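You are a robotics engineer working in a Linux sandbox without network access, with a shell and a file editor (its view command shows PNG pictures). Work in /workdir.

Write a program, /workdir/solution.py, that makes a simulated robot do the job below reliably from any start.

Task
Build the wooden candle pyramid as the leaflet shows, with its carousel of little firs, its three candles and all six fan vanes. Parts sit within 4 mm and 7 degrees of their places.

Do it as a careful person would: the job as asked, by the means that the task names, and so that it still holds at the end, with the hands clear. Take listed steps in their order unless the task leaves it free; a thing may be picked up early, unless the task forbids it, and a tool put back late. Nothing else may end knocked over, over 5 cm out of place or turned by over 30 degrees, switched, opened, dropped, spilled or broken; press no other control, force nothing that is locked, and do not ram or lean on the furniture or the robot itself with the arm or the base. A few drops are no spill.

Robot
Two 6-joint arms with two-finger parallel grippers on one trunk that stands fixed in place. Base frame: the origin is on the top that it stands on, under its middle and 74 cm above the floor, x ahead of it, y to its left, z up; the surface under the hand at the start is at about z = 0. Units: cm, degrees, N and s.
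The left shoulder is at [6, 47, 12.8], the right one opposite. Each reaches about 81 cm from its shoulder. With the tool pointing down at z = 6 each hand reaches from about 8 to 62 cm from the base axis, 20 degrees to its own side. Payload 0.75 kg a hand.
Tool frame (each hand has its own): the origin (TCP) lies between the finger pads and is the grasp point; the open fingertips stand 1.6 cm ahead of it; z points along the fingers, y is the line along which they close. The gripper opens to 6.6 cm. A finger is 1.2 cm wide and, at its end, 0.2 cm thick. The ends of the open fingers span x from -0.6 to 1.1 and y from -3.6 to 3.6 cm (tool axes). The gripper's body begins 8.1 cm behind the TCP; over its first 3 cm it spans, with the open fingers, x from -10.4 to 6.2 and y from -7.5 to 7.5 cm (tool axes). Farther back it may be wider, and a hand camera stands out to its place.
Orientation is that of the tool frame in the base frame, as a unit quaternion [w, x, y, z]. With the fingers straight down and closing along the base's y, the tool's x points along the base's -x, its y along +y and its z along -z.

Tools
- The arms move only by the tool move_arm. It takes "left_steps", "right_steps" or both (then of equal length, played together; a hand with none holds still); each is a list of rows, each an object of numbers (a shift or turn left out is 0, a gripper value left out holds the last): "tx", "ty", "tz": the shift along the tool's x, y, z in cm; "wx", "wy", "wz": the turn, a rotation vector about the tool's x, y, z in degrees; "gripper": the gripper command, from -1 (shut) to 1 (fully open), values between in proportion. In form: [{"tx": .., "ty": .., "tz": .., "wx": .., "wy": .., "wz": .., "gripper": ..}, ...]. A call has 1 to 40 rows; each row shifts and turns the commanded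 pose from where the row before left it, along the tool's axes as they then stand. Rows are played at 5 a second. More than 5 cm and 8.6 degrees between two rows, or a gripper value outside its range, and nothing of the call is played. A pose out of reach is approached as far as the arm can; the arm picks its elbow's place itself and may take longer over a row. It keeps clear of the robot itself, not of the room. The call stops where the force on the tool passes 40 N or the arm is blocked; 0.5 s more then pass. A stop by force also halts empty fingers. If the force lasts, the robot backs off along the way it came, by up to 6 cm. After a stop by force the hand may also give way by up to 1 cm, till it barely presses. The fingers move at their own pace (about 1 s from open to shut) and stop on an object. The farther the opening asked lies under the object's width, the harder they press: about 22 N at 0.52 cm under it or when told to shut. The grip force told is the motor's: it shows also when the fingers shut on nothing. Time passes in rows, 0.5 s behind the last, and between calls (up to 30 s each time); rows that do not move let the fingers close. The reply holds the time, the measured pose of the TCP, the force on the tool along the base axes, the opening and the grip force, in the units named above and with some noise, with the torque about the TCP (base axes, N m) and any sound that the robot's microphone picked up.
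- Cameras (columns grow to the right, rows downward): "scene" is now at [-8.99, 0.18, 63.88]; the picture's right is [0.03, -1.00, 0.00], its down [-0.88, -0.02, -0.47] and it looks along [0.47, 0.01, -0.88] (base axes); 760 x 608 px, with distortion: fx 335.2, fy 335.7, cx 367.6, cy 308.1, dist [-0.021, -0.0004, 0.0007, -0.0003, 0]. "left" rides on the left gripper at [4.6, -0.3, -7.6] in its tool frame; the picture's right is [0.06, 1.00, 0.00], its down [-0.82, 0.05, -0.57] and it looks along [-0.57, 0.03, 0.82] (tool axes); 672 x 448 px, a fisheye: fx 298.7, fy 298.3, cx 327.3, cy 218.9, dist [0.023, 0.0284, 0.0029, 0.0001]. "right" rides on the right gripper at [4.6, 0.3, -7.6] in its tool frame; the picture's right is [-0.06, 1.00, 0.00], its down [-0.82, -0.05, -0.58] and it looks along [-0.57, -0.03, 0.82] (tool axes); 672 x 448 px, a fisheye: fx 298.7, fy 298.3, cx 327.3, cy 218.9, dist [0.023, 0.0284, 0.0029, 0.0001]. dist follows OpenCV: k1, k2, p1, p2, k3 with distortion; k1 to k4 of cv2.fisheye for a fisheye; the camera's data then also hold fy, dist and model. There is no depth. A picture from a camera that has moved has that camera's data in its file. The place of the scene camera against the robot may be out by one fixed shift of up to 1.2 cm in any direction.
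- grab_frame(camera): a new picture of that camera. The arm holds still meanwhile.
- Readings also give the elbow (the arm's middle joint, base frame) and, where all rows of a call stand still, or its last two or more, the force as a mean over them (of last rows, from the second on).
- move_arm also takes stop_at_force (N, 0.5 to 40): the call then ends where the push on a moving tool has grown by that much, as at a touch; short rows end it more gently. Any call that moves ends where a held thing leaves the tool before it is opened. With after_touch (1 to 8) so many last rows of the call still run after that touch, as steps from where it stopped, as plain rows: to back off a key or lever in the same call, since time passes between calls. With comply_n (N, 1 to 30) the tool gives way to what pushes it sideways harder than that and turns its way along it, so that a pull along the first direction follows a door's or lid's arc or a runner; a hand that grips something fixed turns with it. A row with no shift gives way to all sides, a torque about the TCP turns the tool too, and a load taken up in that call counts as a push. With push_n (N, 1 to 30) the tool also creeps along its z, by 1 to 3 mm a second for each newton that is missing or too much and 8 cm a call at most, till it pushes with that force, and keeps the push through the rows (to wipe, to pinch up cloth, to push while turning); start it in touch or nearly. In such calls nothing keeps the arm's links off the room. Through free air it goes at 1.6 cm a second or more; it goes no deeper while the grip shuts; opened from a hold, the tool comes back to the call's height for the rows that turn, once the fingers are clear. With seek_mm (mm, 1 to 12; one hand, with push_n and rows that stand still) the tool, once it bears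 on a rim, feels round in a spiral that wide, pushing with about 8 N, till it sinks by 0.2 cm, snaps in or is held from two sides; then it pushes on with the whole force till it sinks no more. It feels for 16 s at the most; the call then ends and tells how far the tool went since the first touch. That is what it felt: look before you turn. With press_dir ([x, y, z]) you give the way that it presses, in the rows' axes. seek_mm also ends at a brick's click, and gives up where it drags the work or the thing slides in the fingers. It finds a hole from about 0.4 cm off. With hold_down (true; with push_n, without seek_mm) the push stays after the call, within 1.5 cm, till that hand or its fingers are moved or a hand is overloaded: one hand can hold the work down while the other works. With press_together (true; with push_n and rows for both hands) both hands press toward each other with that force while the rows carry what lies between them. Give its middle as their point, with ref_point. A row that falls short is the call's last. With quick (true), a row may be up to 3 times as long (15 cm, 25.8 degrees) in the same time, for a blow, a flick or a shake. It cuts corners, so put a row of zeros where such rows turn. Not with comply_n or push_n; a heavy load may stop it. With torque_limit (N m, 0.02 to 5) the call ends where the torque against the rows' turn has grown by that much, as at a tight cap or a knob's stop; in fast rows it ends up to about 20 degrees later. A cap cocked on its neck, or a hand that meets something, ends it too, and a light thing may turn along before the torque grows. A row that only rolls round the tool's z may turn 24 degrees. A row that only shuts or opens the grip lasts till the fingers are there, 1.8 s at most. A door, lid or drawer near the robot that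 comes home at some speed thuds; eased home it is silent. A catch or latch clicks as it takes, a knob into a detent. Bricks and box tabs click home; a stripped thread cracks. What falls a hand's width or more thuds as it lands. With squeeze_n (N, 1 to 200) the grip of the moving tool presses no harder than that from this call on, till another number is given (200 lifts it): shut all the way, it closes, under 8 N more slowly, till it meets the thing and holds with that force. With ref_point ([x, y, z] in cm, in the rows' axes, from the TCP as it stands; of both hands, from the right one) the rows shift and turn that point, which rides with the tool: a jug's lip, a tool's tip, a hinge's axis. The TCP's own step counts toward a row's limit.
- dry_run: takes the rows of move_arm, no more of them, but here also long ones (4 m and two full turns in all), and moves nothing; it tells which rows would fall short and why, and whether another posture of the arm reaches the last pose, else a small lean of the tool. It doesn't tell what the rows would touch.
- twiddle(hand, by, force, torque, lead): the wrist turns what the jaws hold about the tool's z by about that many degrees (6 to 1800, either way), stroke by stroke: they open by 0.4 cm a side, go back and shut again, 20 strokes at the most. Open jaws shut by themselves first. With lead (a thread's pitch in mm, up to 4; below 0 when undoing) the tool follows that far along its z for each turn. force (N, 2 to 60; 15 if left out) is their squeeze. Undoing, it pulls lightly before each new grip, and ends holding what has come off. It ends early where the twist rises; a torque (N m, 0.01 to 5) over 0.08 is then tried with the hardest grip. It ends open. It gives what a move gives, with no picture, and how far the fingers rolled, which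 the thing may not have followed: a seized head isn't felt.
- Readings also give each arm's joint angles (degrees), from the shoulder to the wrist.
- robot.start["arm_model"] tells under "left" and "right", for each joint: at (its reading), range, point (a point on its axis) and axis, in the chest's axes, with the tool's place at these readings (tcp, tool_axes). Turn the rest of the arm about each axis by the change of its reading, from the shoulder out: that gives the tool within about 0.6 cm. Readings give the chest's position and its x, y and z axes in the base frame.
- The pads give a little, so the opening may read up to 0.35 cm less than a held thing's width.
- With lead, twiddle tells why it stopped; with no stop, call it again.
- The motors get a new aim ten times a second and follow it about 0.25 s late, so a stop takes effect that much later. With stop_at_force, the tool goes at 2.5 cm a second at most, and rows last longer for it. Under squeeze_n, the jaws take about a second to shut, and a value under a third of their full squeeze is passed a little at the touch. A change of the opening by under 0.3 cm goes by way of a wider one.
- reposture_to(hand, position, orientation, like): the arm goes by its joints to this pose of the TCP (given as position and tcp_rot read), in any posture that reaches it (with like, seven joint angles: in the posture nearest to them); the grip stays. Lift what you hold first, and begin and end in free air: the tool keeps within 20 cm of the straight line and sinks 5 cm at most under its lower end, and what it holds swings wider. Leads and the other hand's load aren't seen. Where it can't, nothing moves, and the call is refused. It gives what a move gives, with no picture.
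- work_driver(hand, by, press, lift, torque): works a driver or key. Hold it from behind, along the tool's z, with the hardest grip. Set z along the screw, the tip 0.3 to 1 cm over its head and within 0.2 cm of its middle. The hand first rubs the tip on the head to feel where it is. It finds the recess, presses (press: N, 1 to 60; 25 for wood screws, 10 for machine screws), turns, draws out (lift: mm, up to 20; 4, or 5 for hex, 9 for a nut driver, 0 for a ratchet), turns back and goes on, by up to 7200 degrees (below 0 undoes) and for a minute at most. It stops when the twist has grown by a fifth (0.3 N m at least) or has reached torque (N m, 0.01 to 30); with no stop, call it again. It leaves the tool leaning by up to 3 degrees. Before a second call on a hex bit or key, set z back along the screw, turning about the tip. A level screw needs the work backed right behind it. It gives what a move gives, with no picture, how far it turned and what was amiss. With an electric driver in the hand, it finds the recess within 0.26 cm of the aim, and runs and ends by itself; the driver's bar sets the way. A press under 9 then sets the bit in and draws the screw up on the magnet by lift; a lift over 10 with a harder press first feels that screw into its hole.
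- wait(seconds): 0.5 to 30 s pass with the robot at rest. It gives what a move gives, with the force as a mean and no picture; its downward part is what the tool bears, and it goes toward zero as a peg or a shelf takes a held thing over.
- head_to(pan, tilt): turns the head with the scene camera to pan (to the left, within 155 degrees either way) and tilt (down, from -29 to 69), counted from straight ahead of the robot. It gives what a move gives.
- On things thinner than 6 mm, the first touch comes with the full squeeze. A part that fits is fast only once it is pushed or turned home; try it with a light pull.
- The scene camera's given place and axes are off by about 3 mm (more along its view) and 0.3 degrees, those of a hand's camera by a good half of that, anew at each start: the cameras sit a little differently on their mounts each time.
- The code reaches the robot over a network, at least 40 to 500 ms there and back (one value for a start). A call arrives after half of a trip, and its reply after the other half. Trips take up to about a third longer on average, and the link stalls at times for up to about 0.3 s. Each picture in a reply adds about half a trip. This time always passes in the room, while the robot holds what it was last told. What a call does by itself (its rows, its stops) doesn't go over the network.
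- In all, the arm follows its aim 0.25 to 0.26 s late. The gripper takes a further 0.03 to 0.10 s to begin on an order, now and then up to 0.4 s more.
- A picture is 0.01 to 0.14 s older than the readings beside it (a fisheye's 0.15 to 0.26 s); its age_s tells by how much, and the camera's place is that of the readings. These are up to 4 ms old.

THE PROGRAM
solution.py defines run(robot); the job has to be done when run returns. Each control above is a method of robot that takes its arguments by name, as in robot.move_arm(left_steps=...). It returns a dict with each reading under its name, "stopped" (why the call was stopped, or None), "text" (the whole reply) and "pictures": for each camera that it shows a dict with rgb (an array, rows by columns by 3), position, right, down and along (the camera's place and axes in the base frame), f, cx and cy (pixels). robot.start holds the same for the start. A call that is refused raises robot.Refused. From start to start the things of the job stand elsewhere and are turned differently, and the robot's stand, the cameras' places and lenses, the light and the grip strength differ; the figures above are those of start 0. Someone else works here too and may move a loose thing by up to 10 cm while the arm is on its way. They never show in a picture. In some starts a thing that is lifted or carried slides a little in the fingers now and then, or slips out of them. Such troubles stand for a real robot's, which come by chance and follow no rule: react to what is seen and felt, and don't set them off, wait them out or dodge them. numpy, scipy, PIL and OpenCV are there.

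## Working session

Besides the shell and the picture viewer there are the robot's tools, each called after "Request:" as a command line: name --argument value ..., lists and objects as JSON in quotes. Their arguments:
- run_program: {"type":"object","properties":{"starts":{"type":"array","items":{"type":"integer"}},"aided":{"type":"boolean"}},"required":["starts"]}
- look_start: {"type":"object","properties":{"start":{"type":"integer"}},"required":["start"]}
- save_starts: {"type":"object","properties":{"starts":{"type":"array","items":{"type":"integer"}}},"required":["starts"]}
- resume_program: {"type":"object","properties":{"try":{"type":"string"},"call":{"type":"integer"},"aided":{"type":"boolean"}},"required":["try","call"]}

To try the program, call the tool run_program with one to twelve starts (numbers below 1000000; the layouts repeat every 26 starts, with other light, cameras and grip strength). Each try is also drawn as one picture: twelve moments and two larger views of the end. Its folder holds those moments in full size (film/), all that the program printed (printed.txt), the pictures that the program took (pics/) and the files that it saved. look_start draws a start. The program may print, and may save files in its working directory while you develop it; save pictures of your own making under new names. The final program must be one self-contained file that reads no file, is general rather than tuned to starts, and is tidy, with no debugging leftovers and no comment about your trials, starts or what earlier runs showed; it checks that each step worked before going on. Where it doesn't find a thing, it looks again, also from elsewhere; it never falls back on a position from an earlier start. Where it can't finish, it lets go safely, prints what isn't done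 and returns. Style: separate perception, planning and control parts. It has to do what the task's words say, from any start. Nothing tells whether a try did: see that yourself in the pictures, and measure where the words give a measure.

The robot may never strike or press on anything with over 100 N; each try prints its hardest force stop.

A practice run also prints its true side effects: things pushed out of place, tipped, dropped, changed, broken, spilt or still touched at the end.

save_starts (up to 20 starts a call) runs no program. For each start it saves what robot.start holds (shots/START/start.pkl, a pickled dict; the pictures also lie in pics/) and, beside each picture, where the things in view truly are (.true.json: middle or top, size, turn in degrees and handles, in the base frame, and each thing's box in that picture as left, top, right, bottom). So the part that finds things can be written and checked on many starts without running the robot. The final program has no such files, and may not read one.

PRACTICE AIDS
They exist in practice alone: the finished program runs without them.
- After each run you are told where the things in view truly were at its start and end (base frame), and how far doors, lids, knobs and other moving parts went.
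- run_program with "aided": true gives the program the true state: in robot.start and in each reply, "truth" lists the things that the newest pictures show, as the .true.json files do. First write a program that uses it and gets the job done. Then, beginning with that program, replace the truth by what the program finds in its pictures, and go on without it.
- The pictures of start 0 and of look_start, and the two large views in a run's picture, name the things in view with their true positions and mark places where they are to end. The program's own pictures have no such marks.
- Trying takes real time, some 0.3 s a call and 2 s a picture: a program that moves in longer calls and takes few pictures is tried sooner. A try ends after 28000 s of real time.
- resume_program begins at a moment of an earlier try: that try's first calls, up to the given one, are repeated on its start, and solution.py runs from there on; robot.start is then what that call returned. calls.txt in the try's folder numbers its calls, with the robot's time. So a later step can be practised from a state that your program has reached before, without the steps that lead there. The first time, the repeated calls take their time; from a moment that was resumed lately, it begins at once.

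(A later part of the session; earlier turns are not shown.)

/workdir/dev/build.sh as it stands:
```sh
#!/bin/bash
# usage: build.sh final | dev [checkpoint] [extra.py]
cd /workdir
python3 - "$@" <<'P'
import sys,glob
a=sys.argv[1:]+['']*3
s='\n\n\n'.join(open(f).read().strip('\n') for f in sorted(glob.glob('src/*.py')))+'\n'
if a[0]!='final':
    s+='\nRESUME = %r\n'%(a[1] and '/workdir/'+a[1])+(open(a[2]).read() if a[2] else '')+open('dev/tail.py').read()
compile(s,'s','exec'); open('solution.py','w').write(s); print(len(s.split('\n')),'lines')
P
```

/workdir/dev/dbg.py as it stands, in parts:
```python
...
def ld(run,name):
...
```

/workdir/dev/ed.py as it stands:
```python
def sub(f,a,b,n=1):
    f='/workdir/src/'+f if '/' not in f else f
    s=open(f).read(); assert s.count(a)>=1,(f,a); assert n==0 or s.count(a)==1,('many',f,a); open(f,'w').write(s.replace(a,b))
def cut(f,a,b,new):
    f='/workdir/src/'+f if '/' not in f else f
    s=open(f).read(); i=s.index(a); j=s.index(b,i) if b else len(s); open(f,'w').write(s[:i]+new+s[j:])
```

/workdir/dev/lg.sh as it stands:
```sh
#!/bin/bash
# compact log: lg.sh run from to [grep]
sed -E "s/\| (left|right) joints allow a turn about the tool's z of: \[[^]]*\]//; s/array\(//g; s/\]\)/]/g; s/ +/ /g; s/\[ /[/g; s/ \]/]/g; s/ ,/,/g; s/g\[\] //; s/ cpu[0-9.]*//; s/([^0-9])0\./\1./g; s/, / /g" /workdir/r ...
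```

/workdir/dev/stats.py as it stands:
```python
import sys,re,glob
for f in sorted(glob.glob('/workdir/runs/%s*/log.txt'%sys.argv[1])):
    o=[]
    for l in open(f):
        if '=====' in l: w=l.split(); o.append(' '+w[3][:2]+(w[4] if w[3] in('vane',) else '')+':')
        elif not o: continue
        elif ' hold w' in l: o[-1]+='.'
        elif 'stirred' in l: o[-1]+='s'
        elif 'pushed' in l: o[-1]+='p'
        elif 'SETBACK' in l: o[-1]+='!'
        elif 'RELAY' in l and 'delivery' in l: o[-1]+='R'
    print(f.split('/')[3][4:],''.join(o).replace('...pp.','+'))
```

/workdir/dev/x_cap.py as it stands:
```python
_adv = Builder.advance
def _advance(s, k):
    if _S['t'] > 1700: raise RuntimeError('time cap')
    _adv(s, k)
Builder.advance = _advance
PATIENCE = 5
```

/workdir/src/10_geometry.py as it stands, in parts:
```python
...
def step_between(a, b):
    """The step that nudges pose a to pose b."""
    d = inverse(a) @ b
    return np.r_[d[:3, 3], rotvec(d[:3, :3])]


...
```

```bash
cd /workdir/dev; python3 -c "
from ed import *
sub('50_plan.py','(cant / 25) ** 2','(cant / 20) ** 2')"; OMP_NUM_THREADS=1 python3 mock.py 0 10 19 20 21 2 4 6; cd ..; dev/build.sh dev "" dev/x_cap.py
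```

```text
0 true todo [] pics 211 cpu 76 The pyramid is built.; calls 483 t 677.1000000000014; 
10 true todo [] pics 207 cpu 78 The pyramid is built.; calls 466 t 650.0000000000015; 
19 true todo [] pics 207 cpu 78 The pyramid is built.; calls 465 t 646.5000000000011; 
20 true todo [] pics 207 cpu 86 The pyramid is built.; calls 473 t 669.500000000001; 
21 true todo [] pics 207 cpu 83 The pyramid is built.; calls 474 t 675.6000000000014; 
2 true todo [] pics 207 cpu 80 The pyramid is built.; calls 472 t 655.8000000000008; 
4 true todo [] pics 207 cpu 84 The pyramid is built.; calls 466 t 639.4000000000009; 
6 true todo [] pics 207 cpu 84 The pyramid is built.; calls 473 t 690.5000000000022; 
2644 lines
```

Request:
run_program --starts '[16,17,18,19,20,21,22,23,24,25]' --aided true

```text
start 16: the program ran to its end; ended at 1011 s after 527 calls; force stops 0; side effects: none; picture: runs/013_start16/film.png
truly, at the start (base frame, cm): pyramid base middle [33.8, 5.5, 1.8], turned -90.0 degrees; spindle middle [45.4, -9.1, 9.4], turned -90.0 degrees; carousel disc middle [15.6, -18.1, 1.4], turned -92.0 degrees; three-armed yoke middle [43.3, -22.9, 1.4], turned -67.0 degrees; fan hub middle [50.4, 7.5, 2.4], turned 98.0 degrees; little fir middle [18.7, 5.6, 2.7], turned -66.0 degrees; pillar middle [29.4, -8.9, 7.4], turned -90.0 degrees; pyramid candle middle [39.4, 22.5, 3.9], turned -84.0 degrees; little fir middle [16.0, 11.5, 2.7], turned 138.0 degrees; pillar middle [34.7, -8.9, 7.4], turned -90.0 degrees; pyramid candle middle [44.6, 23.0, 3.9], turned -84.0 degrees; little fir middle [29.3, 16.3, 2.0], turned -116.0 degrees; pillar middle [40.0, -8.9, 7.4], turned -90.0 degrees; pyramid candle middle [49.9, 23.5, 3.9], turned -84.0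 degrees; fan vane middle [24.5, 35.4, 2.6], turned 90.0 degrees; fan vane middle [29.8, 35.4, 2.6], turned 90.0 degrees
truly, at the end (base frame, cm): pyramid base middle [33.8, 5.5, 1.8], turned -90.0 degrees; spindle middle [33.8, 5.5, 9.2], turned -161.0 degrees; carousel disc middle [33.8, 5.5, 4.8], turned 35.0 degrees; three-armed yoke middle [33.0, 7.0, 12.9], turned 30.0 degrees; fan hub middle [33.9, 5.5, 18.4], turned 91.0 degrees; little fir middle [35.7, 3.0, 6.6], turned -106.0 degrees; pillar middle [40.5, 5.5, 6.8], turned 179.0 degrees; pyramid candle middle [25.5, 5.5, 5.3], turned -81.0 degrees; little fir middle [35.1, 8.4, 6.6], turned -122.0 degrees; pillar middle [30.5, 11.3, 6.8], turned -100.0 degrees; pyramid candle middle [38.0, 12.7, 5.3], turned 172.0 degrees; little fir middle [30.7, 5.2, 6.6], turned -28.0 degrees; pillar middle [30.5, -0.2, 6.8], turned 172.0 degrees; pyramid candle middle [38.0, -1.7, 5.3], turned -9.0 degrees; fan vane middle [33.8, 12.2, 18.4], turned 91.0 degrees; fan vane middle [39.7, 2.3, 18.3], turned -29.0 degrees
The pyramid is built.
calls 527 t 1010.9

start 17: the program ran to its end; ended at 961 s after 491 calls; force stops 0; side effects: none; picture: runs/013_start17/film.png
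truly, at the start (base frame, cm): pyramid base middle [34.4, 4.8, 1.8], turned -90.0 degrees; spindle middle [36.3, -8.5, 9.4], turned -89.0 degrees; carousel disc middle [17.4, -19.2, 1.4], turned 43.0 degrees; three-armed yoke middle [43.2, -20.7, 1.4], turned -173.0 degrees; fan hub middle [44.6, -9.2, 2.4], turned 0.0 degrees; little fir middle [49.4, 12.8, 2.7], turned -120.0 degrees; pillar middle [20.3, -8.5, 7.4], turned -89.0 degrees; pyramid candle middle [40.5, 21.5, 3.9], turned -90.0 degrees; little fir middle [20.4, 17.9, 2.7], turned 73.0 degrees; pillar middle [25.6, -8.5, 7.4], turned -89.0 degrees; pyramid candle middle [45.8, 21.5, 3.9], turned -90.0 degrees; little fir middle [50.1, 2.9, 2.7], turned -26.0 degrees; pillar middle [30.9, -8.5, 7.4], turned -89.0 degrees; pyramid candle middle [51.1, 21.5, 3.9], turned -90.0 degrees; fan vane middle [26.7, 40.9, 0.7], turned 105.0 degrees; fan vane middle [11.0, 31.5, 0.7], turned -167.0 degrees
truly, at the end (base frame, cm): pyramid base middle [34.6, 4.9, 1.8], turned -90.0 degrees; spindle middle [34.6, 4.9, 9.2], turned -142.0 degrees; carousel disc middle [34.5, 4.9, 4.8], turned -84.0 degrees; three-armed yoke middle [33.7, 3.5, 12.9], turned 150.0 degrees; fan hub middle [34.6, 4.9, 18.4], turned -29.0 degrees; little fir middle [31.4, 4.6, 6.6], turned -56.0 degrees; pillar middle [41.2, 4.9, 6.8], turned 171.0 degrees; pyramid candle middle [26.3, 4.8, 5.3], turned -50.0 degrees; little fir middle [35.9, 7.8, 6.6], turned 131.0 degrees; pillar middle [31.2, 10.6, 6.8], turned -72.0 degrees; pyramid candle middle [38.8, -2.2, 5.3], turned -110.0 degrees; little fir middle [36.4, 2.3, 6.6], turned 57.0 degrees; pillar middle [31.3, -0.9, 6.8], turned -31.0 degrees; pyramid candle middle [38.6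, 12.1, 5.3], turned 139.0 degrees; fan vane middle [40.4, 1.6, 18.4], turned -29.0 degrees; fan vane middle [34.7, -1.8, 18.4], turned -89.0 degrees
Setback: the hub is not where it was
The pyramid is built.
calls 491 t 960.7

start 18: the program ran to its end; ended at 256 s after 106 calls; force stops 0; side effects: none; picture: runs/013_start18/film.png
truly, at the start (base frame, cm): pyramid base middle [31.0, 5.2, 1.8], turned 88.0 degrees; spindle middle [44.8, -13.1, 9.4], turned -93.0 degrees; carousel disc middle [19.8, -23.8, 1.4], turned 110.0 degrees; three-armed yoke middle [47.8, -24.8, 1.4], turned 87.0 degrees; fan hub middle [48.4, 0.3, 2.4], turned 161.0 degrees; little fir middle [19.6, 20.3, 2.7], turned -70.0 degrees; pillar middle [28.7, -12.1, 7.4], turned -93.0 degrees; pyramid candle middle [40.4, 21.5, 3.9], turned -90.0 degrees; little fir middle [19.8, 30.5, 2.7], turned 3.0 degrees; pillar middle [34.0, -12.4, 7.4], turned -93.0 degrees; pyramid candle middle [45.7, 21.5, 3.9], turned -90.0 degrees; little fir middle [26.1, 25.6, 2.3], turned 52.0 degrees; pillar middle [39.3, -12.7, 7.4], turned -93.0 degrees; pyramid candle middle [51.0, 21.5, 3.9], turned -90.0 degrees; fan vane middle [11.2, 29.4, 0.7], turned -134.0 degrees; fan vane middle [29.8, 35.4, 2.6], turned 90.0 degrees
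truly, at the end (base frame, cm): pyramid base middle [31.0, 5.2, 1.8], turned 88.0 degrees; spindle middle [44.8, -13.1, 9.4], turned -93.0 degrees; carousel disc middle [19.8, -23.8, 1.4], turned 110.0 degrees; three-armed yoke middle [47.8, -24.8, 1.4], turned 87.0 degrees; fan hub middle [48.4, 0.3, 2.4], turned 161.0 degrees; little fir middle [19.6, 20.3, 2.7], turned -70.0 degrees; pillar middle [28.7, -12.1, 7.4], turned -93.0 degrees; pyramid candle middle [40.4, 21.5, 3.9], turned -90.0 degrees; little fir middle [19.8, 30.5, 2.7], turned 3.0 degrees; pillar middle [34.0, -12.4, 7.4], turned -93.0 degrees; pyramid candle middle [45.7, 21.5, 3.9], turned -90.0 degrees; little fir middle [26.1, 25.6, 2.3], turned 52.0 degrees; pillar middle [39.3, -12.7, 7.4], turned -93.0 degrees; pyramid candle middle [51.0, 21.5, 3.9], turned -90.0 degrees; fan vane middle [11.2, 29.4, 0.7], turned -134.0 degrees; fan vane middle [29.8, 35.4, 2.6], turned 90.0 degrees
Setback: the right hand does not see the base
Setback: the right hand does not see the base
Setback: the right hand does not see the base
Setback: the right hand does not see the base
Not fitted: 1 x spindle, 1 x disc, 3 x fir, 3 x pillar, 1 x yoke, 3 x candle, 1 x hub, 6 x vane
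calls 106 t 256.3

start 19: the program ran to its end; ended at 978 s after 497 calls; force stops 0; side effects: none; picture: runs/013_start19/film.png
truly, at the start (base frame, cm): pyramid base middle [25.4, 6.8, 1.8], turned -83.0 degrees; spindle middle [37.1, -10.8, 9.4], turned -91.0 degrees; carousel disc middle [4.0, -16.1, 1.4], turned -47.0 degrees; three-armed yoke middle [29.3, -21.4, 1.4], turned -173.0 degrees; fan hub middle [41.8, -18.7, 2.4], turned -79.0 degrees; little fir middle [11.3, 30.2, 2.7], turned 27.0 degrees; pillar middle [21.0, -10.4, 7.4], turned -91.0 degrees; pyramid candle middle [29.5, 23.1, 3.9], turned -92.0 degrees; little fir middle [9.8, 16.5, 2.7], turned 37.0 degrees; pillar middle [26.3, -10.5, 7.4], turned -91.0 degrees; pyramid candle middle [34.8, 22.9, 3.9], turned -92.0 degrees; little fir middle [14.3, 36.7, 2.7], turned -164.0 degrees; pillar middle [31.6, -10.6, 7.4], turned -91.0 degrees; pyramid candle middle [40.1, 22.7, 3.9], turned -92.0 degrees; fan vane middle [19.5, 38.1, 2.6], turned 90.0 degrees; fan vane middle [24.8, 38.1, 2.6], turned 90.0 degrees
truly, at the end (base frame, cm): pyramid base middle [25.4, 6.8, 1.8], turned -83.0 degrees; spindle middle [25.4, 6.8, 9.2], turned -130.0 degrees; carousel disc middle [25.4, 6.9, 4.8], turned 153.0 degrees; three-armed yoke middle [24.8, 5.4, 12.9], turned 157.0 degrees; fan hub middle [25.3, 6.9, 18.4], turned 30.0 degrees; little fir middle [22.3, 6.7, 6.6], turned -35.0 degrees; pillar middle [21.5, 12.1, 6.8], turned -162.0 degrees; pyramid candle middle [17.2, 5.8, 5.3], turned -82.0 degrees; pillar middle [22.8, 0.8, 6.8], turned -114.0 degrees; pyramid candle middle [30.4, 0.2, 5.3], turned -163.0 degrees; little fir middle [26.9, 9.6, 6.6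], turned -19.0 degrees; pillar middle [32.0, 7.7, 6.8], turned -3.0 degrees; pyramid candle middle [28.6, 14.4, 5.3], turned 148.0 degrees; fan vane middle [31.1, 3.6, 18.4], turned -30.0 degrees; fan vane middle [25.3, 13.5, 18.3], turned 90.0 degrees; fan vane middle [31.1, 10.3, 18.4], turned 31.0 degrees
The pyramid is built.
calls 497 t 977.6

start 20: the program ran to its end; ended at 1145 s after 567 calls; force stops 0; side effects: none; picture: runs/013_start20/film.png
truly, at the start (base frame, cm): pyramid base middle [40.4, 6.1, 1.8], turned -176.0 degrees; spindle middle [41.4, -10.6, 9.4], turned -90.0 degrees; carousel disc middle [18.1, -21.9, 1.4], turned -12.0 degrees; three-armed yoke middle [46.1, -25.7, 1.4], turned 90.0 degrees; fan hub middle [32.8, -23.3, 2.4], turned 116.0 degrees; little fir middle [16.3, 4.6, 2.7], turned 17.0 degrees; pillar middle [25.4, -10.5, 7.4], turned -90.0 degrees; pyramid candle middle [40.5, 21.5, 3.9], turned -90.0 degrees; little fir middle [43.3, 44.8, 2.7], turned -93.0 degrees; pillar middle [30.7, -10.5, 7.4], turned -90.0 degrees; pyramid candle middle [45.8, 21.5, 3.9], turned -90.0 degrees; little fir middle [19.3, 43.2, 2.7], turned -147.0 degrees; pillar middle [36.0, -10.5, 7.4], turned -90.0 degrees; pyramid candle middle [51.1, 21.5, 3.9], turned -90.0 degrees; fan vane middle [11.1, 18.6, 0.7], turned 108.0 degrees; fan vane middle [12.2, 32.1, 0.7], turned 136.0 degrees
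truly, at the end (base frame, cm): pyramid base middle [40.5, 6.3, 1.8], turned -176.0 degrees; spindle middle [40.5, 6.3, 9.2], turned -136.0 degrees; carousel disc middle [40.5, 6.3, 4.8], turned 49.0 degrees; three-armed yoke middle [39.0, 7.0, 12.9], turned 64.0 degrees; fan hub middle [40.5, 6.2, 18.4], turned 29.0 degrees; little fir middle [42.9, 4.2, 6.6], turned -9.0 degrees; pillar middle [41.0, -0.3, 6.8], turned -87.0 degrees; pyramid candle middle [40.0, 14.6, 5.3], turned -166.0 degrees; little fir middle [41.1, 9.4, 6.6], turned -65.0 degrees; pillar middle [46.0, 10.0, 6.8], turned -176.0 degrees; pyramid candle middle [33.7, 1.7, 5.3], turned -6.0 degrees; little fir middle [37.5, 5.3, 6.6], turned 84.0 degrees; pillar middle [34.6, 9.2, 6.8], turned 162.0 degrees; pyramid candle middle [48.0, 2.6, 5.3], turned -176.0 degrees; fan vane middle [46.2, 2.8, 18.4], turned -31.0 degrees; fan vane middle [40.4, -0.4, 18.3], turned -91.0 degrees
Setback: the spindle does not go in
The pyramid is built.
calls 567 t 1144.7

start 21: the program ran to its end; ended at 1033 s after 598 calls; force stops 0; side effects: none; picture: runs/013_start21/film.png
truly, at the start (base frame, cm): pyramid base middle [33.8, 5.5, 1.8], turned -90.0 degrees; spindle middle [37.9, -8.9, 9.4], turned -85.0 degrees; carousel disc middle [10.0, -15.8, 1.4], turned -137.0 degrees; three-armed yoke middle [39.5, -22.9, 1.4], turned -82.0 degrees; fan hub middle [54.2, -21.4, 2.4], turned 5.0 degrees; little fir middle [19.7, 1.1, 2.7], turned 47.0 degrees; pillar middle [21.8, -10.1, 7.4], turned -85.0 degrees; pyramid candle middle [40.1, 19.5, 3.9], turned -88.0 degrees; little fir middle [47.8, 4.9, 2.7], turned -16.0 degrees; pillar middle [27.1, -9.6, 7.4], turned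 -85.0 degrees; pyramid candle middle [45.4, 19.6, 3.9], turned -88.0 degrees; little fir middle [59.1, 36.1, 2.7], turned -162.0 degrees; pillar middle [32.4, -9.2, 7.4], turned -85.0 degrees; pyramid candle middle [50.7, 19.8, 3.9], turned -88.0 degrees; fan vane middle [24.5, 35.4, 2.6], turned 90.0 degrees; fan vane middle [14.3, 11.2, 0.7], turned -110.0 degrees
truly, at the end (base frame, cm): pyramid base middle [33.8, 5.5, 1.8], turned -90.0 degrees; spindle middle [33.8, 5.5, 9.2], turned -164.0 degrees; carousel disc middle [33.8, 5.5, 4.8], turned -86.0 degrees; three-armed yoke middle [35.5, 5.5, 12.9], turned -90.0 degrees; fan hub middle [33.8, 5.5, 18.4], turned -30.0 degrees; little fir middle [35.6, 2.9, 6.6], turned 143.0 degrees; pillar middle [30.5, 11.2, 6.8], turned -125.0 degrees; pyramid candle middle [25.6, 5.5, 5.3], turned -70.0 degrees; little fir middle [35.2, 8.3, 6.6], turned -9.0 degrees; pillar middle [30.5, -0.2, 6.8], turned -101.0 degrees; pyramid candle middle [38.0, 12.7, 5.3], turned -159.0 degrees; little fir middle [30.7, 5.3, 6.6], turned -102.0 degrees; pillar middle [40.5, 5.5, 6.8], turned -173.0 degrees; pyramid candle middle [38.0, -1.7, 5.3], turned -51.0 degrees; fan vane middle [28.1, 2.2, 18.4], turned -150.0 degrees; fan vane middle [33.8, 12.2, 18.4], turned 91.0 degrees
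The pyramid is built.
calls 598 t 1033.3

start 22: the program ran to its end; ended at 899 s after 490 calls; force stops 0; side effects: none; picture: runs/013_start22/film.png
truly, at the start (base frame, cm): pyramid base middle [33.8, 6.5, 1.8], turned -88.0 degrees; spindle middle [41.9, -10.2, 9.4], turned -92.0 degrees; carousel disc middle [23.1, -23.9, 1.4], turned -132.0 degrees; three-armed yoke middle [44.8, -22.0, 1.4], turned -94.0 degrees; fan hub middle [48.6, -10.0, 2.4], turned -89.0 degrees; little fir middle [20.1, -7.4, 2.7], turned -100.0 degrees; pillar middle [25.8, -9.6, 7.4], turned -92.0 degrees; pyramid candle middle [40.4, 21.5, 3.9], turned -90.0 degrees; little fir middle [48.9, 7.5, 2.7], turned 0.0 degrees; pillar middle [31.1, -9.8, 7.4], turned -92.0 degrees; pyramid candle middle [45.7, 21.5, 3.9], turned -90.0 degrees; little fir middle [39.4, 44.7, 2.7], turned 61.0 degrees; pillar middle [36.4, -9.9, 7.4], turned -92.0 degrees; pyramid candle middle [51.0, 21.5, 3.9], turned -90.0 degrees; fan vane middle [24.5, 35.4, 2.6], turned 90.0 degrees; fan vane middle [13.1, 24.1, 0.7], turned -115.0 degrees
truly, at the end (base frame, cm): pyramid base middle [33.8, 6.5, 1.8], turned -88.0 degrees; spindle middle [33.8, 6.5, 9.2], turned -153.0 degrees; carousel disc middle [33.8, 6.5, 4.8], turned -85.0 degrees; three-armed yoke middle [32.9, 7.9, 12.9], turned 32.0 degrees; fan hub middle [33.8, 6.5, 18.4], turned -31.0 degrees; little fir middle [35.6, 3.9, 6.6], turned 19.0 degrees; pillar middle [40.4, 6.7, 6.8], turned -164.0 degrees; pyramid candle middle [25.5, 6.2, 5.3], turned -48.0 degrees; little fir middle [30.7, 6.2, 6.6], turned 54.0 degrees; pillar middle [30.3, 12.1, 6.8], turned -159.0 degrees; pyramid candle middle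 [38.2, -0.5, 5.3], turned -108.0 degrees; little fir middle [35.2, 9.4, 6.6], turned 112.0 degrees; pillar middle [30.7, 0.7, 6.8], turned 155.0 degrees; pyramid candle middle [37.7, 13.8, 5.3], turned -175.0 degrees; fan vane middle [28.2, 10.0, 18.4], turned 149.0 degrees; fan vane middle [33.7, -0.1, 18.4], turned -91.0 degrees
The pyramid is built.
calls 490 t 898.6

start 23: the program ran to its end; ended at 1161 s after 580 calls; force stops 0; side effects: none; picture: runs/013_start23/film.png
truly, at the start (base frame, cm): pyramid base middle [17.9, 7.5, 1.8], turned -84.0 degrees; spindle middle [30.6, -8.3, 9.4], turned -87.0 degrees; carousel disc middle [16.1, -23.2, 1.4], turned 18.0 degrees; three-armed yoke middle [31.8, -22.3, 1.4], turned -103.0 degrees; fan hub middle [34.6, 14.3, 2.4], turned 8.0 degrees; little fir middle [22.1, 44.1, 2.7], turned -159.0 degrees; pillar middle [14.5, -9.0, 7.4], turned -87.0 degrees; pyramid candle middle [35.5, 21.5, 3.9], turned -90.0 degrees; little fir middle [39.0, -1.8, 2.7], turned 127.0 degrees; pillar middle [19.8, -8.7, 7.4], turned -87.0 degrees; pyramid candle middle [40.8, 21.5, 3.9], turned -90.0 degrees; little fir middle [52.1, 30.9, 2.7], turned -158.0 degrees; pillar middle [25.1, -8.5, 7.4], turned -87.0 degrees; pyramid candle middle [46.1, 21.5, 3.9], turned -90.0 degrees; fan vane middle [17.6, 33.3, 2.6], turned 93.0 degrees; fan vane middle [22.9, 33.6, 2.6], turned 93.0 degrees
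truly, at the end (base frame, cm): pyramid base middle [17.9, 7.4, 1.8], turned -84.0 degrees; spindle middle [17.9, 7.4, 9.2], turned -132.0 degrees; carousel disc middle [17.9, 7.4, 4.8], turned 10.0 degrees; three-armed yoke middle [17.3, 5.9, 12.9], turned 157.0 degrees; fan hub middle [17.8, 7.5, 18.4], turned -91.0 degrees; little fir middle [20.4, 9.5, 6.6], turned -113.0 degrees; pillar middle [14.0, 12.8, 6.8], turned -161.0 degrees; pyramid candle middle [22.8, 0.7, 5.3], turned 95.0 degrees; little fir middle [18.5, 4.3, 6.6], turned 147.0 degrees; pillar middle [15.3, 1.4, 6.8], turned -35.0 degrees; pyramid candle middle [21.2, 15.0, 5.3], turned -113.0 degrees; little fir middle [14.9, 8.5, 6.6], turned -124.0 degrees; pillar middle [24.5, 8.2, 6.8], turned -42.0 degrees; pyramid candle middle [9.7, 6.5, 5.3], turned -84.0 degrees; fan vane middle [17.7, 0.8, 18.4], turned -91.0 degrees; fan vane middle [12.0, 4.2, 18.4], turned -151.0 degrees
Setback: the fir does not go in
The pyramid is built.
calls 580 t 1160.5

start 24: the program ran to its end; ended at 1124 s after 571 calls; force stops 0; side effects: none; picture: runs/013_start24/film.png
truly, at the start (base frame, cm): pyramid base middle [33.6, 9.5, 1.8], turned -90.0 degrees; spindle middle [38.2, -3.9, 9.4], turned -84.0 degrees; carousel disc middle [16.1, -19.3, 1.4], turned -144.0 degrees; three-armed yoke middle [33.8, -16.7, 1.4], turned 173.0 degrees; fan hub middle [49.7, -2.6, 2.4], turned -92.0 degrees; little fir middle [11.4, 21.9, 0.9], turned -97.0 degrees; pillar middle [22.2, -5.3, 7.4], turned -84.0 degrees; pyramid candle middle [40.1, 27.2, 3.9], turned -89.0 degrees; little fir middle [48.0, 8.0, 2.7], turned -7.0 degrees; pillar middle [27.5, -4.8, 7.4], turned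 -84.0 degrees; pyramid candle middle [45.4, 27.3, 3.9], turned -89.0 degrees; little fir middle [18.8, 21.7, 1.0], turned -32.0 degrees; pillar middle [32.7, -4.3, 7.4], turned -84.0 degrees; pyramid candle middle [50.7, 27.4, 3.9], turned -89.0 degrees; fan vane middle [24.5, 40.4, 2.6], turned 90.0 degrees; fan vane middle [7.9, 26.9, 1.2], turned 73.0 degrees
truly, at the end (base frame, cm): pyramid base middle [33.7, 9.6, 1.8], turned -90.0 degrees; spindle middle [33.7, 9.6, 9.2], turned -135.0 degrees; carousel disc middle [33.7, 9.6, 4.8], turned -82.0 degrees; three-armed yoke middle [32.9, 8.2, 12.9], turned 150.0 degrees; fan hub middle [33.8, 9.6, 18.4], turned -90.0 degrees; little fir middle [30.6, 9.1, 6.6], turned 142.0 degrees; pillar middle [30.4, 15.3, 6.8], turned -100.0 degrees; pyramid candle middle [37.9, 2.4, 5.3], turned -37.0 degrees; little fir middle [35.6, 7.1, 6.6], turned -29.0 degrees; pillar middle [30.4, 3.9, 6.8], turned -89.0 degrees; pyramid candle middle [37.8, 16.8, 5.3], turned -169.0 degrees; little fir middle [34.9, 12.5, 6.6], turned -54.0 degrees; pillar middle [40.3, 9.7, 6.8], turned 160.0 degrees; pyramid candle middle [25.4, 9.6, 5.3], turned -89.0 degrees; fan vane middle [28.1, 6.3, 18.4], turned -150.0 degrees; fan vane middle [28.0, 12.9, 18.4], turned 150.0 degrees
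The pyramid is built.
calls 571 t 1124.0

start 25: the program ran to its end; ended at 885 s after 513 calls; force stops 0; side effects: none; picture: runs/013_start25/film.png
truly, at the start (base frame, cm): pyramid base middle [30.5, 12.6, 1.8], turned -88.0 degrees; spindle middle [35.1, -2.3, 9.4], turned -86.0 degrees; carousel disc middle [23.9, -16.2, 1.4], turned -79.0 degrees; three-armed yoke middle [44.6, -18.6, 1.4], turned -110.0 degrees; fan hub middle [41.6, -3.7, 2.4], turned -89.0 degrees; little fir middle [16.2, 26.3, 0.9], turned 78.0 degrees; pillar middle [19.0, -3.2, 7.4], turned -86.0 degrees; pyramid candle middle [38.8, 27.6, 3.9], turned -89.0 degrees; little fir middle [45.3, 22.6, 2.7], turned 12.0 degrees; pillar middle [24.3, -2.9, 7.4], turned -86.0 degrees; pyramid candle middle [44.1, 27.7, 3.9], turned -89.0 degrees; little fir middle [51.1, 20.0, 2.7], turned -130.0 degrees; pillar middle [29.6, -2.5, 7.4], turned -86.0 degrees; pyramid candle middle [49.4, 27.8, 3.9], turned -89.0 degrees; fan vane middle [21.1, 47.9, 0.7], turned -146.0 degrees; fan vane middle [49.1, 11.0, 0.7], turned -102.0 degrees
truly, at the end (base frame, cm): pyramid base middle [30.6, 12.6, 1.8], turned -88.0 degrees; spindle middle [30.6, 12.6, 9.2], turned -155.0 degrees; carousel disc middle [30.6, 12.6, 4.8], turned 153.0 degrees; three-armed yoke middle [29.8, 11.2, 12.9], turned 152.0 degrees; fan hub middle [30.5, 12.6, 18.4], turned -89.0 degrees; little fir middle [27.4, 12.5, 6.6], turned -70.0 degrees; pillar middle [27.1, 18.2, 6.8], turned -97.0 degrees; pyramid candle middle [22.3, 12.3, 5.3], turned -86.0 degrees; little fir middle [32.3, 10.0, 6.6], turned 16.0 degrees; pillar middle [27.5, 6.8, 6.8], turned -108.0 degrees; pyramid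 candle middle [35.0, 5.6, 5.3], turned -158.0 degrees; little fir middle [32.0, 15.4, 6.6], turned 33.0 degrees; pillar middle [37.2, 12.9, 6.8], turned 164.0 degrees; pyramid candle middle [34.4, 19.9, 5.3], turned 142.0 degrees; fan vane middle [30.7, 6.0, 18.4], turned -89.0 degrees; fan vane middle [24.8, 9.2, 18.3], turned -149.0 degrees
The pyramid is built.
calls 513 t 884.6
```

```bash
cd /workdir/dev; python3 stats.py 013; grep -c "out of reach" ../runs/013_*/log.txt | tr '\n' ' '; ./lg.sh 013_start18 0 40 'regis|calib|SETB|ROUTE' | sed 's/TRUE.*//' | cut -c1-200; ls ../runs/013_start18/pics | head -30 | tr '\n' ' '
```

```text
start16  sp:+ di:+ fi:+ fi:+ fi:+ pi:+ pi:+ pi:..pp. yo:...p..pp. ca:+ ca:+ ca:+ hu:...sp..sp..pp. va1:..spp. va2:..pp. va3:+ va4:+ va5:+ va6:+
start17  sp:+ di:..pp. fi:+ fi:+ fi:+ pi:..pp. pi:+ pi:+ yo:..p..pp. ca:+ ca:..pp. ca:..spp. hu:! hu:+ va1:..pp. va2:+ va3:..pp. va4:..pp. va5:..pp. va6:..spp.
start18 
start19  sp:+ di:..pp. fi:...sp..pp. fi:..pp. fi:..pp. pi:+ pi:+ pi:..pp. yo:..p..pp. ca:+ ca:+ ca:+ hu:..pp. va1:..pp. va2:+ va3:..pp. va4:..pp. va5:..pp. va6:..pp.
start20  sp:...+sp...sp.! sp:..pp. di:..sp..sp..spp. fi:..pp. fi:..pp. fi:..pp. pi:..spp. pi:..pp. pi:+ yo:..p..pp. ca:+ ca:+ ca:+ hu:..pp. va1:..pp. va2:+ va3:..pp. va4:..spp. va5:+ va6:+
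start21  sp:+ di:+ fi:+ fi:..pp. fi:+ pi:...sp+ pi:+ pi:+ yo:..p..spp. ca:+ ca:.+ ca:+ hu:+ va1:..pp. va2:..pp. va3:+ va4:...sp..pp. va5:...sp..sp..sp+ va6:+
start22  sp:+ di:..pp. fi:..pp. fi:..pp. fi:+ pi:+ pi:+ pi:+ yo:..p..pp. ca:+ ca:+ ca:+ hu:..pp. va1:+ va2:+ va3:..pp. va4:..pp. va5:+ va6:+
start23  sp:.+ di:..pp. fi:+ fi:+ fi:..pp..pp..sp..pp..sp.! fi:..sp..sp..pp. pi:+ pi:..pp. pi:..pp. yo:..p..pp. ca:+ ca:+ ca:..pp. hu:+ va1:..pp. va2:+ va3:..pp. va4:+ va5:+ va6:+
start24  sp:+ di:..sp..spp. fi:+ fi:...spp.sp. fi:+.pp. pi:+ pi:..pp. pi:+ yo:..p..pp. ca:+ ca:+ ca:..+ hu:+ va1:..pp. va2:+ va3:..pp. va4:..pp. va5:+ va6:.R. va6:+
start25  sp:...sp+ di:..pp. fi:+ fi:+ fi:+ pi:+ pi:+ pi:+ yo:..p..pp. ca:..pp. ca:+ ca:+ hu:+ va1:..pp. va2:..pp. va3:+ va4:+ va5:+ va6:+
../runs/013_start16/log.txt:0 ../runs/013_start17/log.txt:0 ../runs/013_start18/log.txt:0 ../runs/013_start19/log.txt:0 ../runs/013_start20/log.txt:0 ../runs/013_start21/log.txt:0 ../runs/013_start22/log.txt:0 ../runs/013_start23/log.txt:1 ../runs/013_start24/log.txt:0 ../runs/013_start25/log.txt:0 [6 21s] register left True support .68
[6 21s] calibrate [[.18 -.12 .19 1.62 -.93 .61] [. . . . . .]] trim [-. .08 .02 .13 -.01 .01] 
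[8 27s] register left True support .77
[8 27s] calibrate [[.09 -.06 .1 1.41 -.81 .52] [. . . . . .]] trim [-.02 .02 .02 .15 .06 .03] 
[10 32s] register left True support .69
[10 32s] calibrate [[2. -.25 .39 -.56 -1.28 3.18] [. . . . . .]] trim [.05 -.07 -.01 -.1 -.1 -.1] 
[12 36s] register left True support .69
[12 36s] calibrate [[-.09 .04 .18 1.36 -.82 .42] [. . . . . .]] trim [-.05 -.05 -.1 .1 -.1 .12] 
[14 40s] register left True support .72
[14 40s] calibrate [[-. .02 -.05 1.36 -.59 .4] [. . . . . .]] trim [.02 -.03 .03 .15 -.11 -.04] 
[17 51s] register right True support .64
[17 51s] calibrate [[-.14 -.05 .07 1.4 -.75 .34] [. . . . . -.]] trim [. . . . . .] 
[19 56s] register right False support .30
[21 60s] register right False support .30
[23 64s] register right False support .30
[25 67s] register right False support .30
[26 71s] SETBACK the right hand does not see the base | r n12 F[-.8 1.8 -2.7] w6.59 gf.0 
[32 81s] register left True support .74
[32 81s] calibrate [[-.1 -.09 .01 1.64 -.73 .54] [. . . . . .]] trim [.01 .04 .01 .06 -.03 .01] 
[34 86s] register left True support .75
[34 86s] calibrate [[-.61 .1 -.15 1.67 -.91 -.03] [. . . . . .]] trim [-.22 .34 .1 -.05 .01 -.06] 
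[36 91s] register left True support .74
[36 91s] calibrate [[-.17 -.02 .09 1.46 -.92 .33] [. . . . . .]] trim [-.04 .06 . .17 .02 .15] 
[38 95s] register left True support .71
[38 95s] calibrate [[-.15 -.03 .15 1.39 -.85 .41] [. . . . . .]] trim [-.01 -.02 .03 .09 -.23 -.05] 
[40 99s] register left True support .71
[40 99s] calibrate [[-.19 -.03 .12 1.38 -.8 .45] [. . . . . .]] trim [-. .01 .03 -.03 -.11 .03] 
000_left.json 000_left.png 000_right.json 000_right.png 000_scene.json 000_scene.png 005_scene.json 005_scene.png 008_left.json 008_left.png 011_left.json 011_left.png 013_left.json 013_left.png 016_left.json 016_left.png 019_left.json 019_left.png 023_right.json 023_right.png 026_right.json 026_right.png 028_right.json 028_right.png 031_right.json 031_right.png 033_right.json 033_right.png 040_scene.json 040_scene.png 
```

```bash
cd /workdir/dev; cat ../src/30_view.py; sed -n '/def hides/,/^$/p' ../src/20_shape.py; cat > t47.py <<'P'
from dbg import *
for f in sorted(glob.glob('/workdir/runs/01[13]_*/dbg/calib.pkl')):
    s,vs=ld(f.split('/')[-3],'calib')
    print(f.split('/')[-3],[(a.mount.mean[:3,3],step_between(a.mount.mean,a.mount.pose)) for a in s.arms])
P
sed -n '/^def ld/,/^def /p' dbg.py | head -8
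```

```text
# ======================================================================================
# Perception 3: pictures, and fitting shapes to their edges
# ======================================================================================

EDGE_NOISE = 0.7        # px, of one edge sample
EDGE_SPACING = 3.0      # px between the samples along an edge


class View:
    """One picture with its lens, the chain that places it, and the things that it may show."""

    def __init__(self, picture, chain, trim=None):
        self.rgb = np.asarray(picture['rgb'])
        self.smooth = cv2.GaussianBlur(self.rgb.astype(np.float32), (0, 0), 0.6)
        self.white = white_of(self.rgb)
        self.focal = np.array([picture['f'], picture.get('fy', picture['f'])], float)
        self.centre = np.array([picture['cx'], picture['cy']], float)
        self.dist = np.asarray(picture.get('dist', np.zeros(5)), float)
        self.fisheye = picture.get('model') == 'fisheye'
        self.size = np.array(self.rgb.shape[1::-1])
        self.chain, self.trim = chain, trim     # the trim is the link that is this picture's own
        self.things = {}        # thing -> (shape, chain) at the time of the picture

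    @property
    def pose(self):
        return chain_pose(self.chain)

    def add(self, thing):
        self.things[thing] = thing.shape, thing.chain

    def lens(self, local):
        """Pixels of points that are given in the camera's axes."""
        k = self.dist
        if self.fisheye:
            radius = np.maximum(np.hypot(local[:, 0], local[:, 1]), 1e-9)
            theta = np.arctan2(radius, local[:, 2])
            t = theta ** 2
            bent = theta * (1 + t * (k[0] + t * (k[1] + t * (k[2] + t * k[3]))))
            return local[:, :2] * (bent / radius)[:, None] * self.focal + self.centre
        a, b = np.clip(local[:, :2] / np.maximum(local[:, 2:], 1e-3), -2.5, 2.5).T
        t = a * a + b * b
        gain = 1 + t * (k[0] + t * (k[1] + t * k[4]))
        flat = np.c_[a * gain + 2 * k[2] * a * b + k[3] * (t + 2 * a * a),
                     b * gain + k[2] * (t + 2 * b * b) + 2 * k[3] * a * b]
        return flat * self.focal + self.centre

    def project(self, points):
        return self.lens(apply(inverse(self.pose), np.atleast_2d(points)))

    def rays(self, pixels):
        """The directions in the room along which these pixels look."""
        pixels = np.atleast_2d(np.asarray(pixels, float))
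        flat = (pixels - self.centre) / self.focal
        for _ in range(8):
            if self.fisheye:
                theta = np.linalg.norm(flat, axis=1, keepdims=True)
                local = np.c_[flat * np.sinc(theta / np.pi), np.cos(theta)]
            else:
                local = np.c_[flat, np.ones(len(flat))]
            flat = flat + 0.85 * (pixels - self.lens(local)) / self.focal
        return unit(local) @ self.pose[:3, :3].T

    def on_level(self, pixels, z):
        """Where these pixels' rays meet the level plane at height z."""
        eye, rays = self.pose[:3, 3], self.rays(pixels)
        return eye + rays * ((z - eye[2]) / np.minimum(rays[:, 2:], -1e-3))

    def inside(self, pixels, border=4):
        within = ((pixels > border) & (pixels < self.size - 1 - border)).all(1)
        if self.fisheye:
            within &= np.linalg.norm(pixels - self.centre, axis=1) < 0.5 * self.size[0] - border
        return within

    def colours(self, pixels):
        """Colours at an array (rows, columns, 2) of pixel positions."""
        return cv2.remap(self.smooth, pixels.astype(np.float32), None, cv2.INTER_LINEAR,
                         borderMode=cv2.BORDER_REPLICATE)

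    def unhidden(self, points, owner=None, ignored=()):
        """Which points in the room lie in the picture with nothing known before them."""
        eye = self.pose[:3, 3]
        seen = self.inside(self.project(points))
        for thing, (shape, chain) in self.things.items():
            if seen.any() and thing not in ignored:
                back = inverse(chain_pose(chain))
                grow = -0.01 if thing is owner else thing.halo
                seen[seen] = ~shape.hides(apply(back, eye), apply(back, points[seen]), grow)
        return seen


class Outline:
    """The edges of one thing as one view should show them."""

    def __init__(self, view, thing):
        self.view, self.thing = view, thing
        shape, self.chain = view.things[thing]
        place, camera = chain_pose(self.chain), view.pose
        points, tangents, outward, paints = shape.edges_from(apply(inverse(place), camera[:3, 3]))
        points = apply(place, points)
        local = apply(inverse(camera), points)
        pixels = view.lens(local)
        slopes = np.stack([(view.lens(local + 0.01 * axis) - pixels) / 0.01
                           for axis in camera[:3, :3]], axis=2)
        along = np.einsum('nij,nj->ni', slopes, tangents @ place[:3, :3].T)
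        share = np.minimum(np.linalg.norm(along, axis=1) / EDGE_SPACING, 1)
        keep = np.diff(np.floor(np.cumsum(share)), prepend=0) > 0
        keep[keep] = view.unhidden(points[keep], thing)
        normals = unit(along[keep] @ [[0, 1], [-1, 0]])
        slopes, outward = slopes[keep], outward[keep] @ place[:3, :3].T
        normals[np.einsum('ni,nij,nj->n', normals, slopes, outward) < 0] *= -1
        self.points, self.pixels, self.normals = points[keep], pixels[keep], normals
        self.paints, self.crease = paints[keep], ~outward.any(1)
        self.slopes = np.einsum('ni,nij->nj', normals, slopes)

    def __len__(self):
        return len(self.points)

    def evidence(self, reach, shift=(0, 0)):
        """Offsets along the normals, with the contrast and an edge's likelihood at each."""
        offsets = np.arange(-reach - 2, reach + 2.1, 0.5)
        spots = self.pixels[:, None] + shift + offsets[:, None] * self.normals[:, None]
        aside = (self.normals @ [[0, 1], [-1, 0]])[:, None]
        strip = sum(self.view.colours(spots + s * aside) for s in (-1, 0, 1)) / 3
        inner, outer = strip[:, :-8], strip[:, 8:]
        change = strip[:, 5:-3] - strip[:, 3:-5]
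        contrast = np.linalg.norm(change, axis=2)
        relative = contrast / (strip[:, 4:-4].mean(2) + 40)
        likely = relative ** 2 / (relative ** 2 + 0.045 ** 2)
        hole = self.paints == HOLE
        likely[hole] *= change[hole].sum(2) > 0
        own = paint_match(inner / self.view.white, self.paints[:, None])
        other = paint_match(outer / self.view.white, self.paints[:, None])
        fits = np.where(self.crease[:, None], 0.7 * np.minimum(own, other), own * (1 - 0.3 * other))
        likely[~hole] *= 0.15 + 0.85 * fits[~hole]
        return offsets[4:-4], contrast, likely

    def candidates(self, reach):
        """For each sample, the offsets of the edges near it and their likelihoods."""
        offsets, contrast, likely = self.evidence(reach + 0.5)
        before, here, after = contrast[:, :-2], contrast[:, 1:-1], contrast[:, 2:]
        peak = (here >= before) & (here > after)
        strongest = maximum_filter1d(here, 11, axis=1)
        fine = 0.25 * (before - after) / np.minimum(before - 2 * here + after, -1e-6)
        return (offsets[1:-1] + np.where(peak, fine, 0),
                likely[:, 1:-1] * peak * np.sqrt(here / (strongest + 1e-6)))

    def jacobian(self, links):
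        """How each sample moves along its normal when the free links are nudged."""
        result = np.zeros((len(self), 6 * len(links)))
        for chain, sign in ((self.chain, 1), (self.view.chain, -1)):
            frame = np.eye(4)
            for link in chain:
                frame = frame @ link.pose
                if link in links:
                    i = 6 * links.index(link)
                    lever = np.cross(self.points - frame[:3, 3], self.slopes) * RAD
                    result[:, i:i + 3] += sign * self.slopes @ frame[:3, :3]
                    result[:, i + 3:i + 6] += sign * lever @ frame[:3, :3]
        return result

    def support(self):
        """From 0 to 1: how well the picture bears out the outline where it is now."""
        if len(self) < 6:
            return 0.0
        offsets, likely = self.candidates(2)
        best = (likely * np.exp(-0.5 * (offsets / 1.0) ** 2)).max(1)
        return float(np.average(best, weights=np.where(self.crease, 0.2, 1)))


def fit(sights, links, reaches=(6, 3, 2)):
    """Adjust the links till the outlines of the sights (view, thing) lie on edges.

    Returns the information matrix of the result, priors included.
    """
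    prior = block_diag(*[link.info for link in links])
    info = prior
    for reach in reaches:
        outlines = [o for o in (Outline(*sight) for sight in sights) if len(o)]
        if not outlines:
            break
        offsets, likely = map(np.vstack, zip(*[o.candidates(reach) for o in outlines]))
        jacobian = np.vstack([o.jacobian(links) for o in outlines])
        strain = np.concatenate([step_between(link.mean, link.pose) for link in links])
        step = np.zeros(len(strain))
        for width in np.geomspace(0.6 * reach, max(0.2 * reach, 0.6), 8):
            misses = offsets - (jacobian @ step)[:, None]
            votes = likely * np.exp(-0.5 * (misses / width) ** 2)
            total = votes.sum(1) + 1e-9
            weighted = jacobian.T * (total / (total + 0.15) / max(EDGE_NOISE, 0.5 * width) ** 2)
            info = prior + weighted @ jacobian
            pull = weighted @ ((votes * offsets).sum(1) / total)
            step = np.linalg.solve(info, pull - prior @ strain)
        for link, own in zip(links, step.reshape(-1, 6)):
            link.pose = nudged(link.pose, own)
    return info


def slide_search(sights, reach):
    """The shift in the picture, of up to reach px, that lays these outlines best on edges."""
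    outlines = [Outline(*sight) for sight in sights]
    view = sights[0][0]
    pixels, normals, paints = (np.concatenate([getattr(o, name)[~o.crease] for o in outlines])
                               for name in ('pixels', 'normals', 'paints'))
    if len(pixels) < 8:
        return np.zeros(2), 0.0
    few = slice(None, None, len(pixels) // 150 + 1)
    pixels, normals, paints = pixels[few, None], normals[few, None], paints[few, None]

    def scores(shifts, gap):
        inner = view.colours(pixels + shifts - gap * normals)
        outer = view.colours(pixels + shifts + gap * normals)
        relative = np.linalg.norm(outer - inner, axis=2) / ((inner + outer).mean(2) / 2 + 40)
        edge = relative ** 2 / (relative ** 2 + 0.12 ** 2)
        own = paint_match(inner / view.white, paints)
        other = paint_match(outer / view.white, paints)
        fits = np.where(paints == HOLE, (outer - inner).sum(2) > 0, own * (1 - 0.3 * other))
        return (edge * (0.15 + 0.85 * fits)).mean(0)

    best = np.zeros(2)
    for span, pitch in ((reach, max(2.0, reach / 12)), (max(2.0, reach / 12), 1.0)):
        steps = np.arange(-np.ceil(span / pitch), np.ceil(span / pitch) + 1) * pitch
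        shifts = best + np.array(list(product(steps, steps)))
        score = scores(shifts, max(1.3, 0.8 * pitch))
        best = shifts[np.argmax(score * (1 - 0.1 * (shifts ** 2).sum(1) / reach ** 2))]
    return best, float(score.max())


def capture(sights, links, reach):
    """Bring outlines that are up to reach px off near enough to their edges for a fit."""
    shift, score = slide_search(sights, reach)
    if score > 0:
        outlines = [Outline(*sight) for sight in sights]
        jacobian = np.vstack([o.jacobian(links) for o in outlines])
        wanted = np.concatenate([o.normals @ shift for o in outlines])
        weight = 10 / len(wanted)
        prior = block_diag(*[link.info for link in links])
        step = np.linalg.solve(prior + weight * jacobian.T @ jacobian, weight * jacobian.T @ wanted)
        for link, own in zip(links, step.reshape(-1, 6)):
            link.pose = nudged(link.pose, own)
    return score
    def hides(self, eye, points, grow=0.0):
        """Which points are hidden from the eye by this shape, grown by a margin."""
        rays = points - eye
        to_middle = self.middles - eye
        along = np.clip(rays @ to_middle.T / (rays ** 2).sum(1)[:, None], 0, 1)
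        miss = np.linalg.norm(along[..., None] * rays[:, None] - to_middle, axis=2)
        ray, solid = np.nonzero(miss < self.radii + 2 * max(grow, 0))
        planes = self.solids[solid]
        start = planes[..., :3] @ eye + planes[..., 3] - grow
        rate = np.einsum('npk,nk->np', planes[..., :3], rays[ray])
        crossing = -start / np.where(np.abs(rate) < 1e-9, 1e-9, rate)
        enters = np.where(rate < 0, crossing, 0).max(1, initial=0)
        leaves = np.where(rate >= 0, crossing, 1).min(1, initial=1)
        hidden = np.zeros(len(points), bool)
        hidden[ray[enters < leaves]] = True
        return hidden

def ld(run,name):
    f=sorted(glob.glob(f'/workdir/runs/{run}/dbg/{name}*'))[0]
    o=load._U(open(f,'rb')).load()
    def fix(x):
        if isinstance(x,View): x.smooth=cv2.GaussianBlur(x.rgb.astype(np.float32),(0,0),0.6)
        elif isinstance(x,(list,tuple)):
            for y in x: fix(y)
    fix(o)
```

```bash
cd /workdir/dev; python3 t47.py | sed 's/array//g; s/  */ /g'; grep -v '^$' /workdir/shots/18/pics/*right.json | tr -d ' \n' | cut -c1-600
```

```text
011_start1 [(([ 4.76, -0.29, -7.55]), ([ 0.1 , -0.02, 0.36, 0.13, 0.12, -0.33])), (([ 4.6 , 0.33, -7.6 ]), ([-0.21, 0.1 , -0.04, 0.14, -0.12, 0.07]))]
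011_start10 [(([ 4.49, -0.38, -7.57]), ([ 0.11, -0.15, -0.41, -0.09, 0.36, 0.03])), (([ 4.71, 0.25, -7.59]), ([-0.01, -0.2 , 0.3 , 0.01, 0.22, 0.01]))]
011_start13 [(([ 4.61, -0.13, -7.56]), ([-0.08, 0.2 , -0.09, 0.05, 0.47, 0.13])), (([ 4.58, 0.22, -7.59]), ([ 0.12, 0.05, -0.05, 0.04, -0.15, 0.16]))]
011_start15 [(([ 4.53, -0.12, -7.53]), ([-0.19, -0.32, -0.27, -0.08, 0.29, 0.14])), (([ 4.65, 0.19, -7.55]), ([-0.02, 0.06, 0.34, 0.08, -0.05, -0.21]))]
011_start2 [(([ 4.52, -0.18, -7.55]), ([-0.18, -0.18, -0.24, 0.08, 0.23, 0.02])), (([ 4.67, 0.18, -7.6 ]), ([-0.09, -0.05, 0.1 , 0.09, -0.01, 0.36]))]
011_start4 [(([ 4.51, -0.25, -7.57]), ([ 0.04, -0.1 , -0.44, -0.01, 0.39, 0.03])), (([ 4.67, 0.2 , -7.57]), ([ 0.09, 0.13, -0.02, -0. , 0.11, 0.24]))]
011_start5 [(([ 4.81, -0.22, -7.57]), ([ 0.07, -0.06, 0.08, 0.04, 0.05, 0. ])), (([ 4.55, 0.31, -7.56]), ([-0.2 , 0.18, -0.14, 0.19, -0.17, -0.06]))]
011_start6 [(([ 4.49, -0.2 , -7.56]), ([-0.08, -0.16, 0.01, -0.07, 0.37, -0.06])), (([ 4.66, 0.2 , -7.58]), ([ 0.17, -0.03, 0.21, 0.15, -0.22, 0.01]))]
013_start16 [(([ 4.65, -0.08, -7.49]), ([-0.21, -0.03, -0.33, -0.07, 0.06, 0.13])), (([ 4.55, 0.21, -7.56]), ([-0.14, -0.05, -0. , 0.15, 0.06, -0.01]))]
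013_start17 [(([ 4.76, -0.41, -7.53]), ([-0.13, 0.35, 0.19, -0. , -0.01, 0.1 ])), (([ 4.65, 0.36, -7.57]), ([-0.2 , 0.2 , 0.11, -0.04, -0.15, 0.13]))]
013_start18 [(([ 4.81, -0.38, -7.51]), ([-0.03, 0.36, -0.08, 0.41, 0.08, 0.12])), (([ 4.58, 0.38, -7.57]), ([-0.02, 0.04, -0.51, 0.24, -0.2 , 0.16]))]
013_start19 [(([ 4.79, -0.22, -7.52]), ([-0.1 , 0.2 , 0.38, 0.09, 0.22, 0.02])), (([ 4.55, 0.33, -7.56]), ([-0.16, -0.17, -0.1 , -0.15, -0.1 , -0.06]))]
013_start20 [(([ 4.83, -0.35, -7.56]), ([0.07, 0.18, 0.03, 0.15, 0.14, 0.1 ])), (([ 4.6 , 0.37, -7.58]), ([-0.06, -0.12, 0.12, 0.01, 0.11, 0.17]))]
013_start21 [(([ 4.57, -0.46, -7.55]), ([ 0.1 , -0.04, 0.13, 0.04, 0.11, 0.08])), (([ 4.76, 0.32, -7.59]), ([ 0.35, 0.22, 0.16, 0.21, -0.24, 0.2 ]))]
013_start22 [(([ 4.48, -0.3 , -7.55]), ([ 0.22, -0.2 , -0.35, 0.16, 0.15, -0.11])), (([ 4.71, 0.22, -7.61]), ([-0.01, -0.05, -0.12, 0.04, -0.24, 0.22]))]
013_start23 [(([ 4.69, -0.47, -7.56]), ([ 0.11, 0.06, 0.28, -0.08, 0.26, -0.02])), (([ 4.69, 0.38, -7.58]), ([-0.07, 0.04, 0.11, 0.19, -0.07, 0.06]))]
013_start24 [(([ 4.44, -0.32, -7.55]), ([-0.23, -0.05, -0.08, 0.09, 0.28, 0.16])), (([ 4.74, 0.21, -7.6 ]), ([ 0.05, 0.07, -0.18, -0.03, -0.04, 0.09]))]
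013_start25 [(([ 4.46, -0.24, -7.52]), ([ 0.17, -0.24, -0.3 , -0.12, 0.27, -0.07])), (([ 4.71, 0.17, -7.58]), ([ 0.1 , 0.06, -0.18, 0.06, 0.05, 0.17]))]
{"position":[24.11,-2.03,33.65],"right":[0.0471,0.9988,-0.0184],"down":[0.822,-0.0283,0.5688],"along":[0.5676,-0.0419,-0.8223],"f":298.7,"cx":327.3,"cy":218.9,"fy":298.3,"dist":[0.023,0.0284,0.0029,0.0001],"model":"fisheye","age_s":0.209}
```

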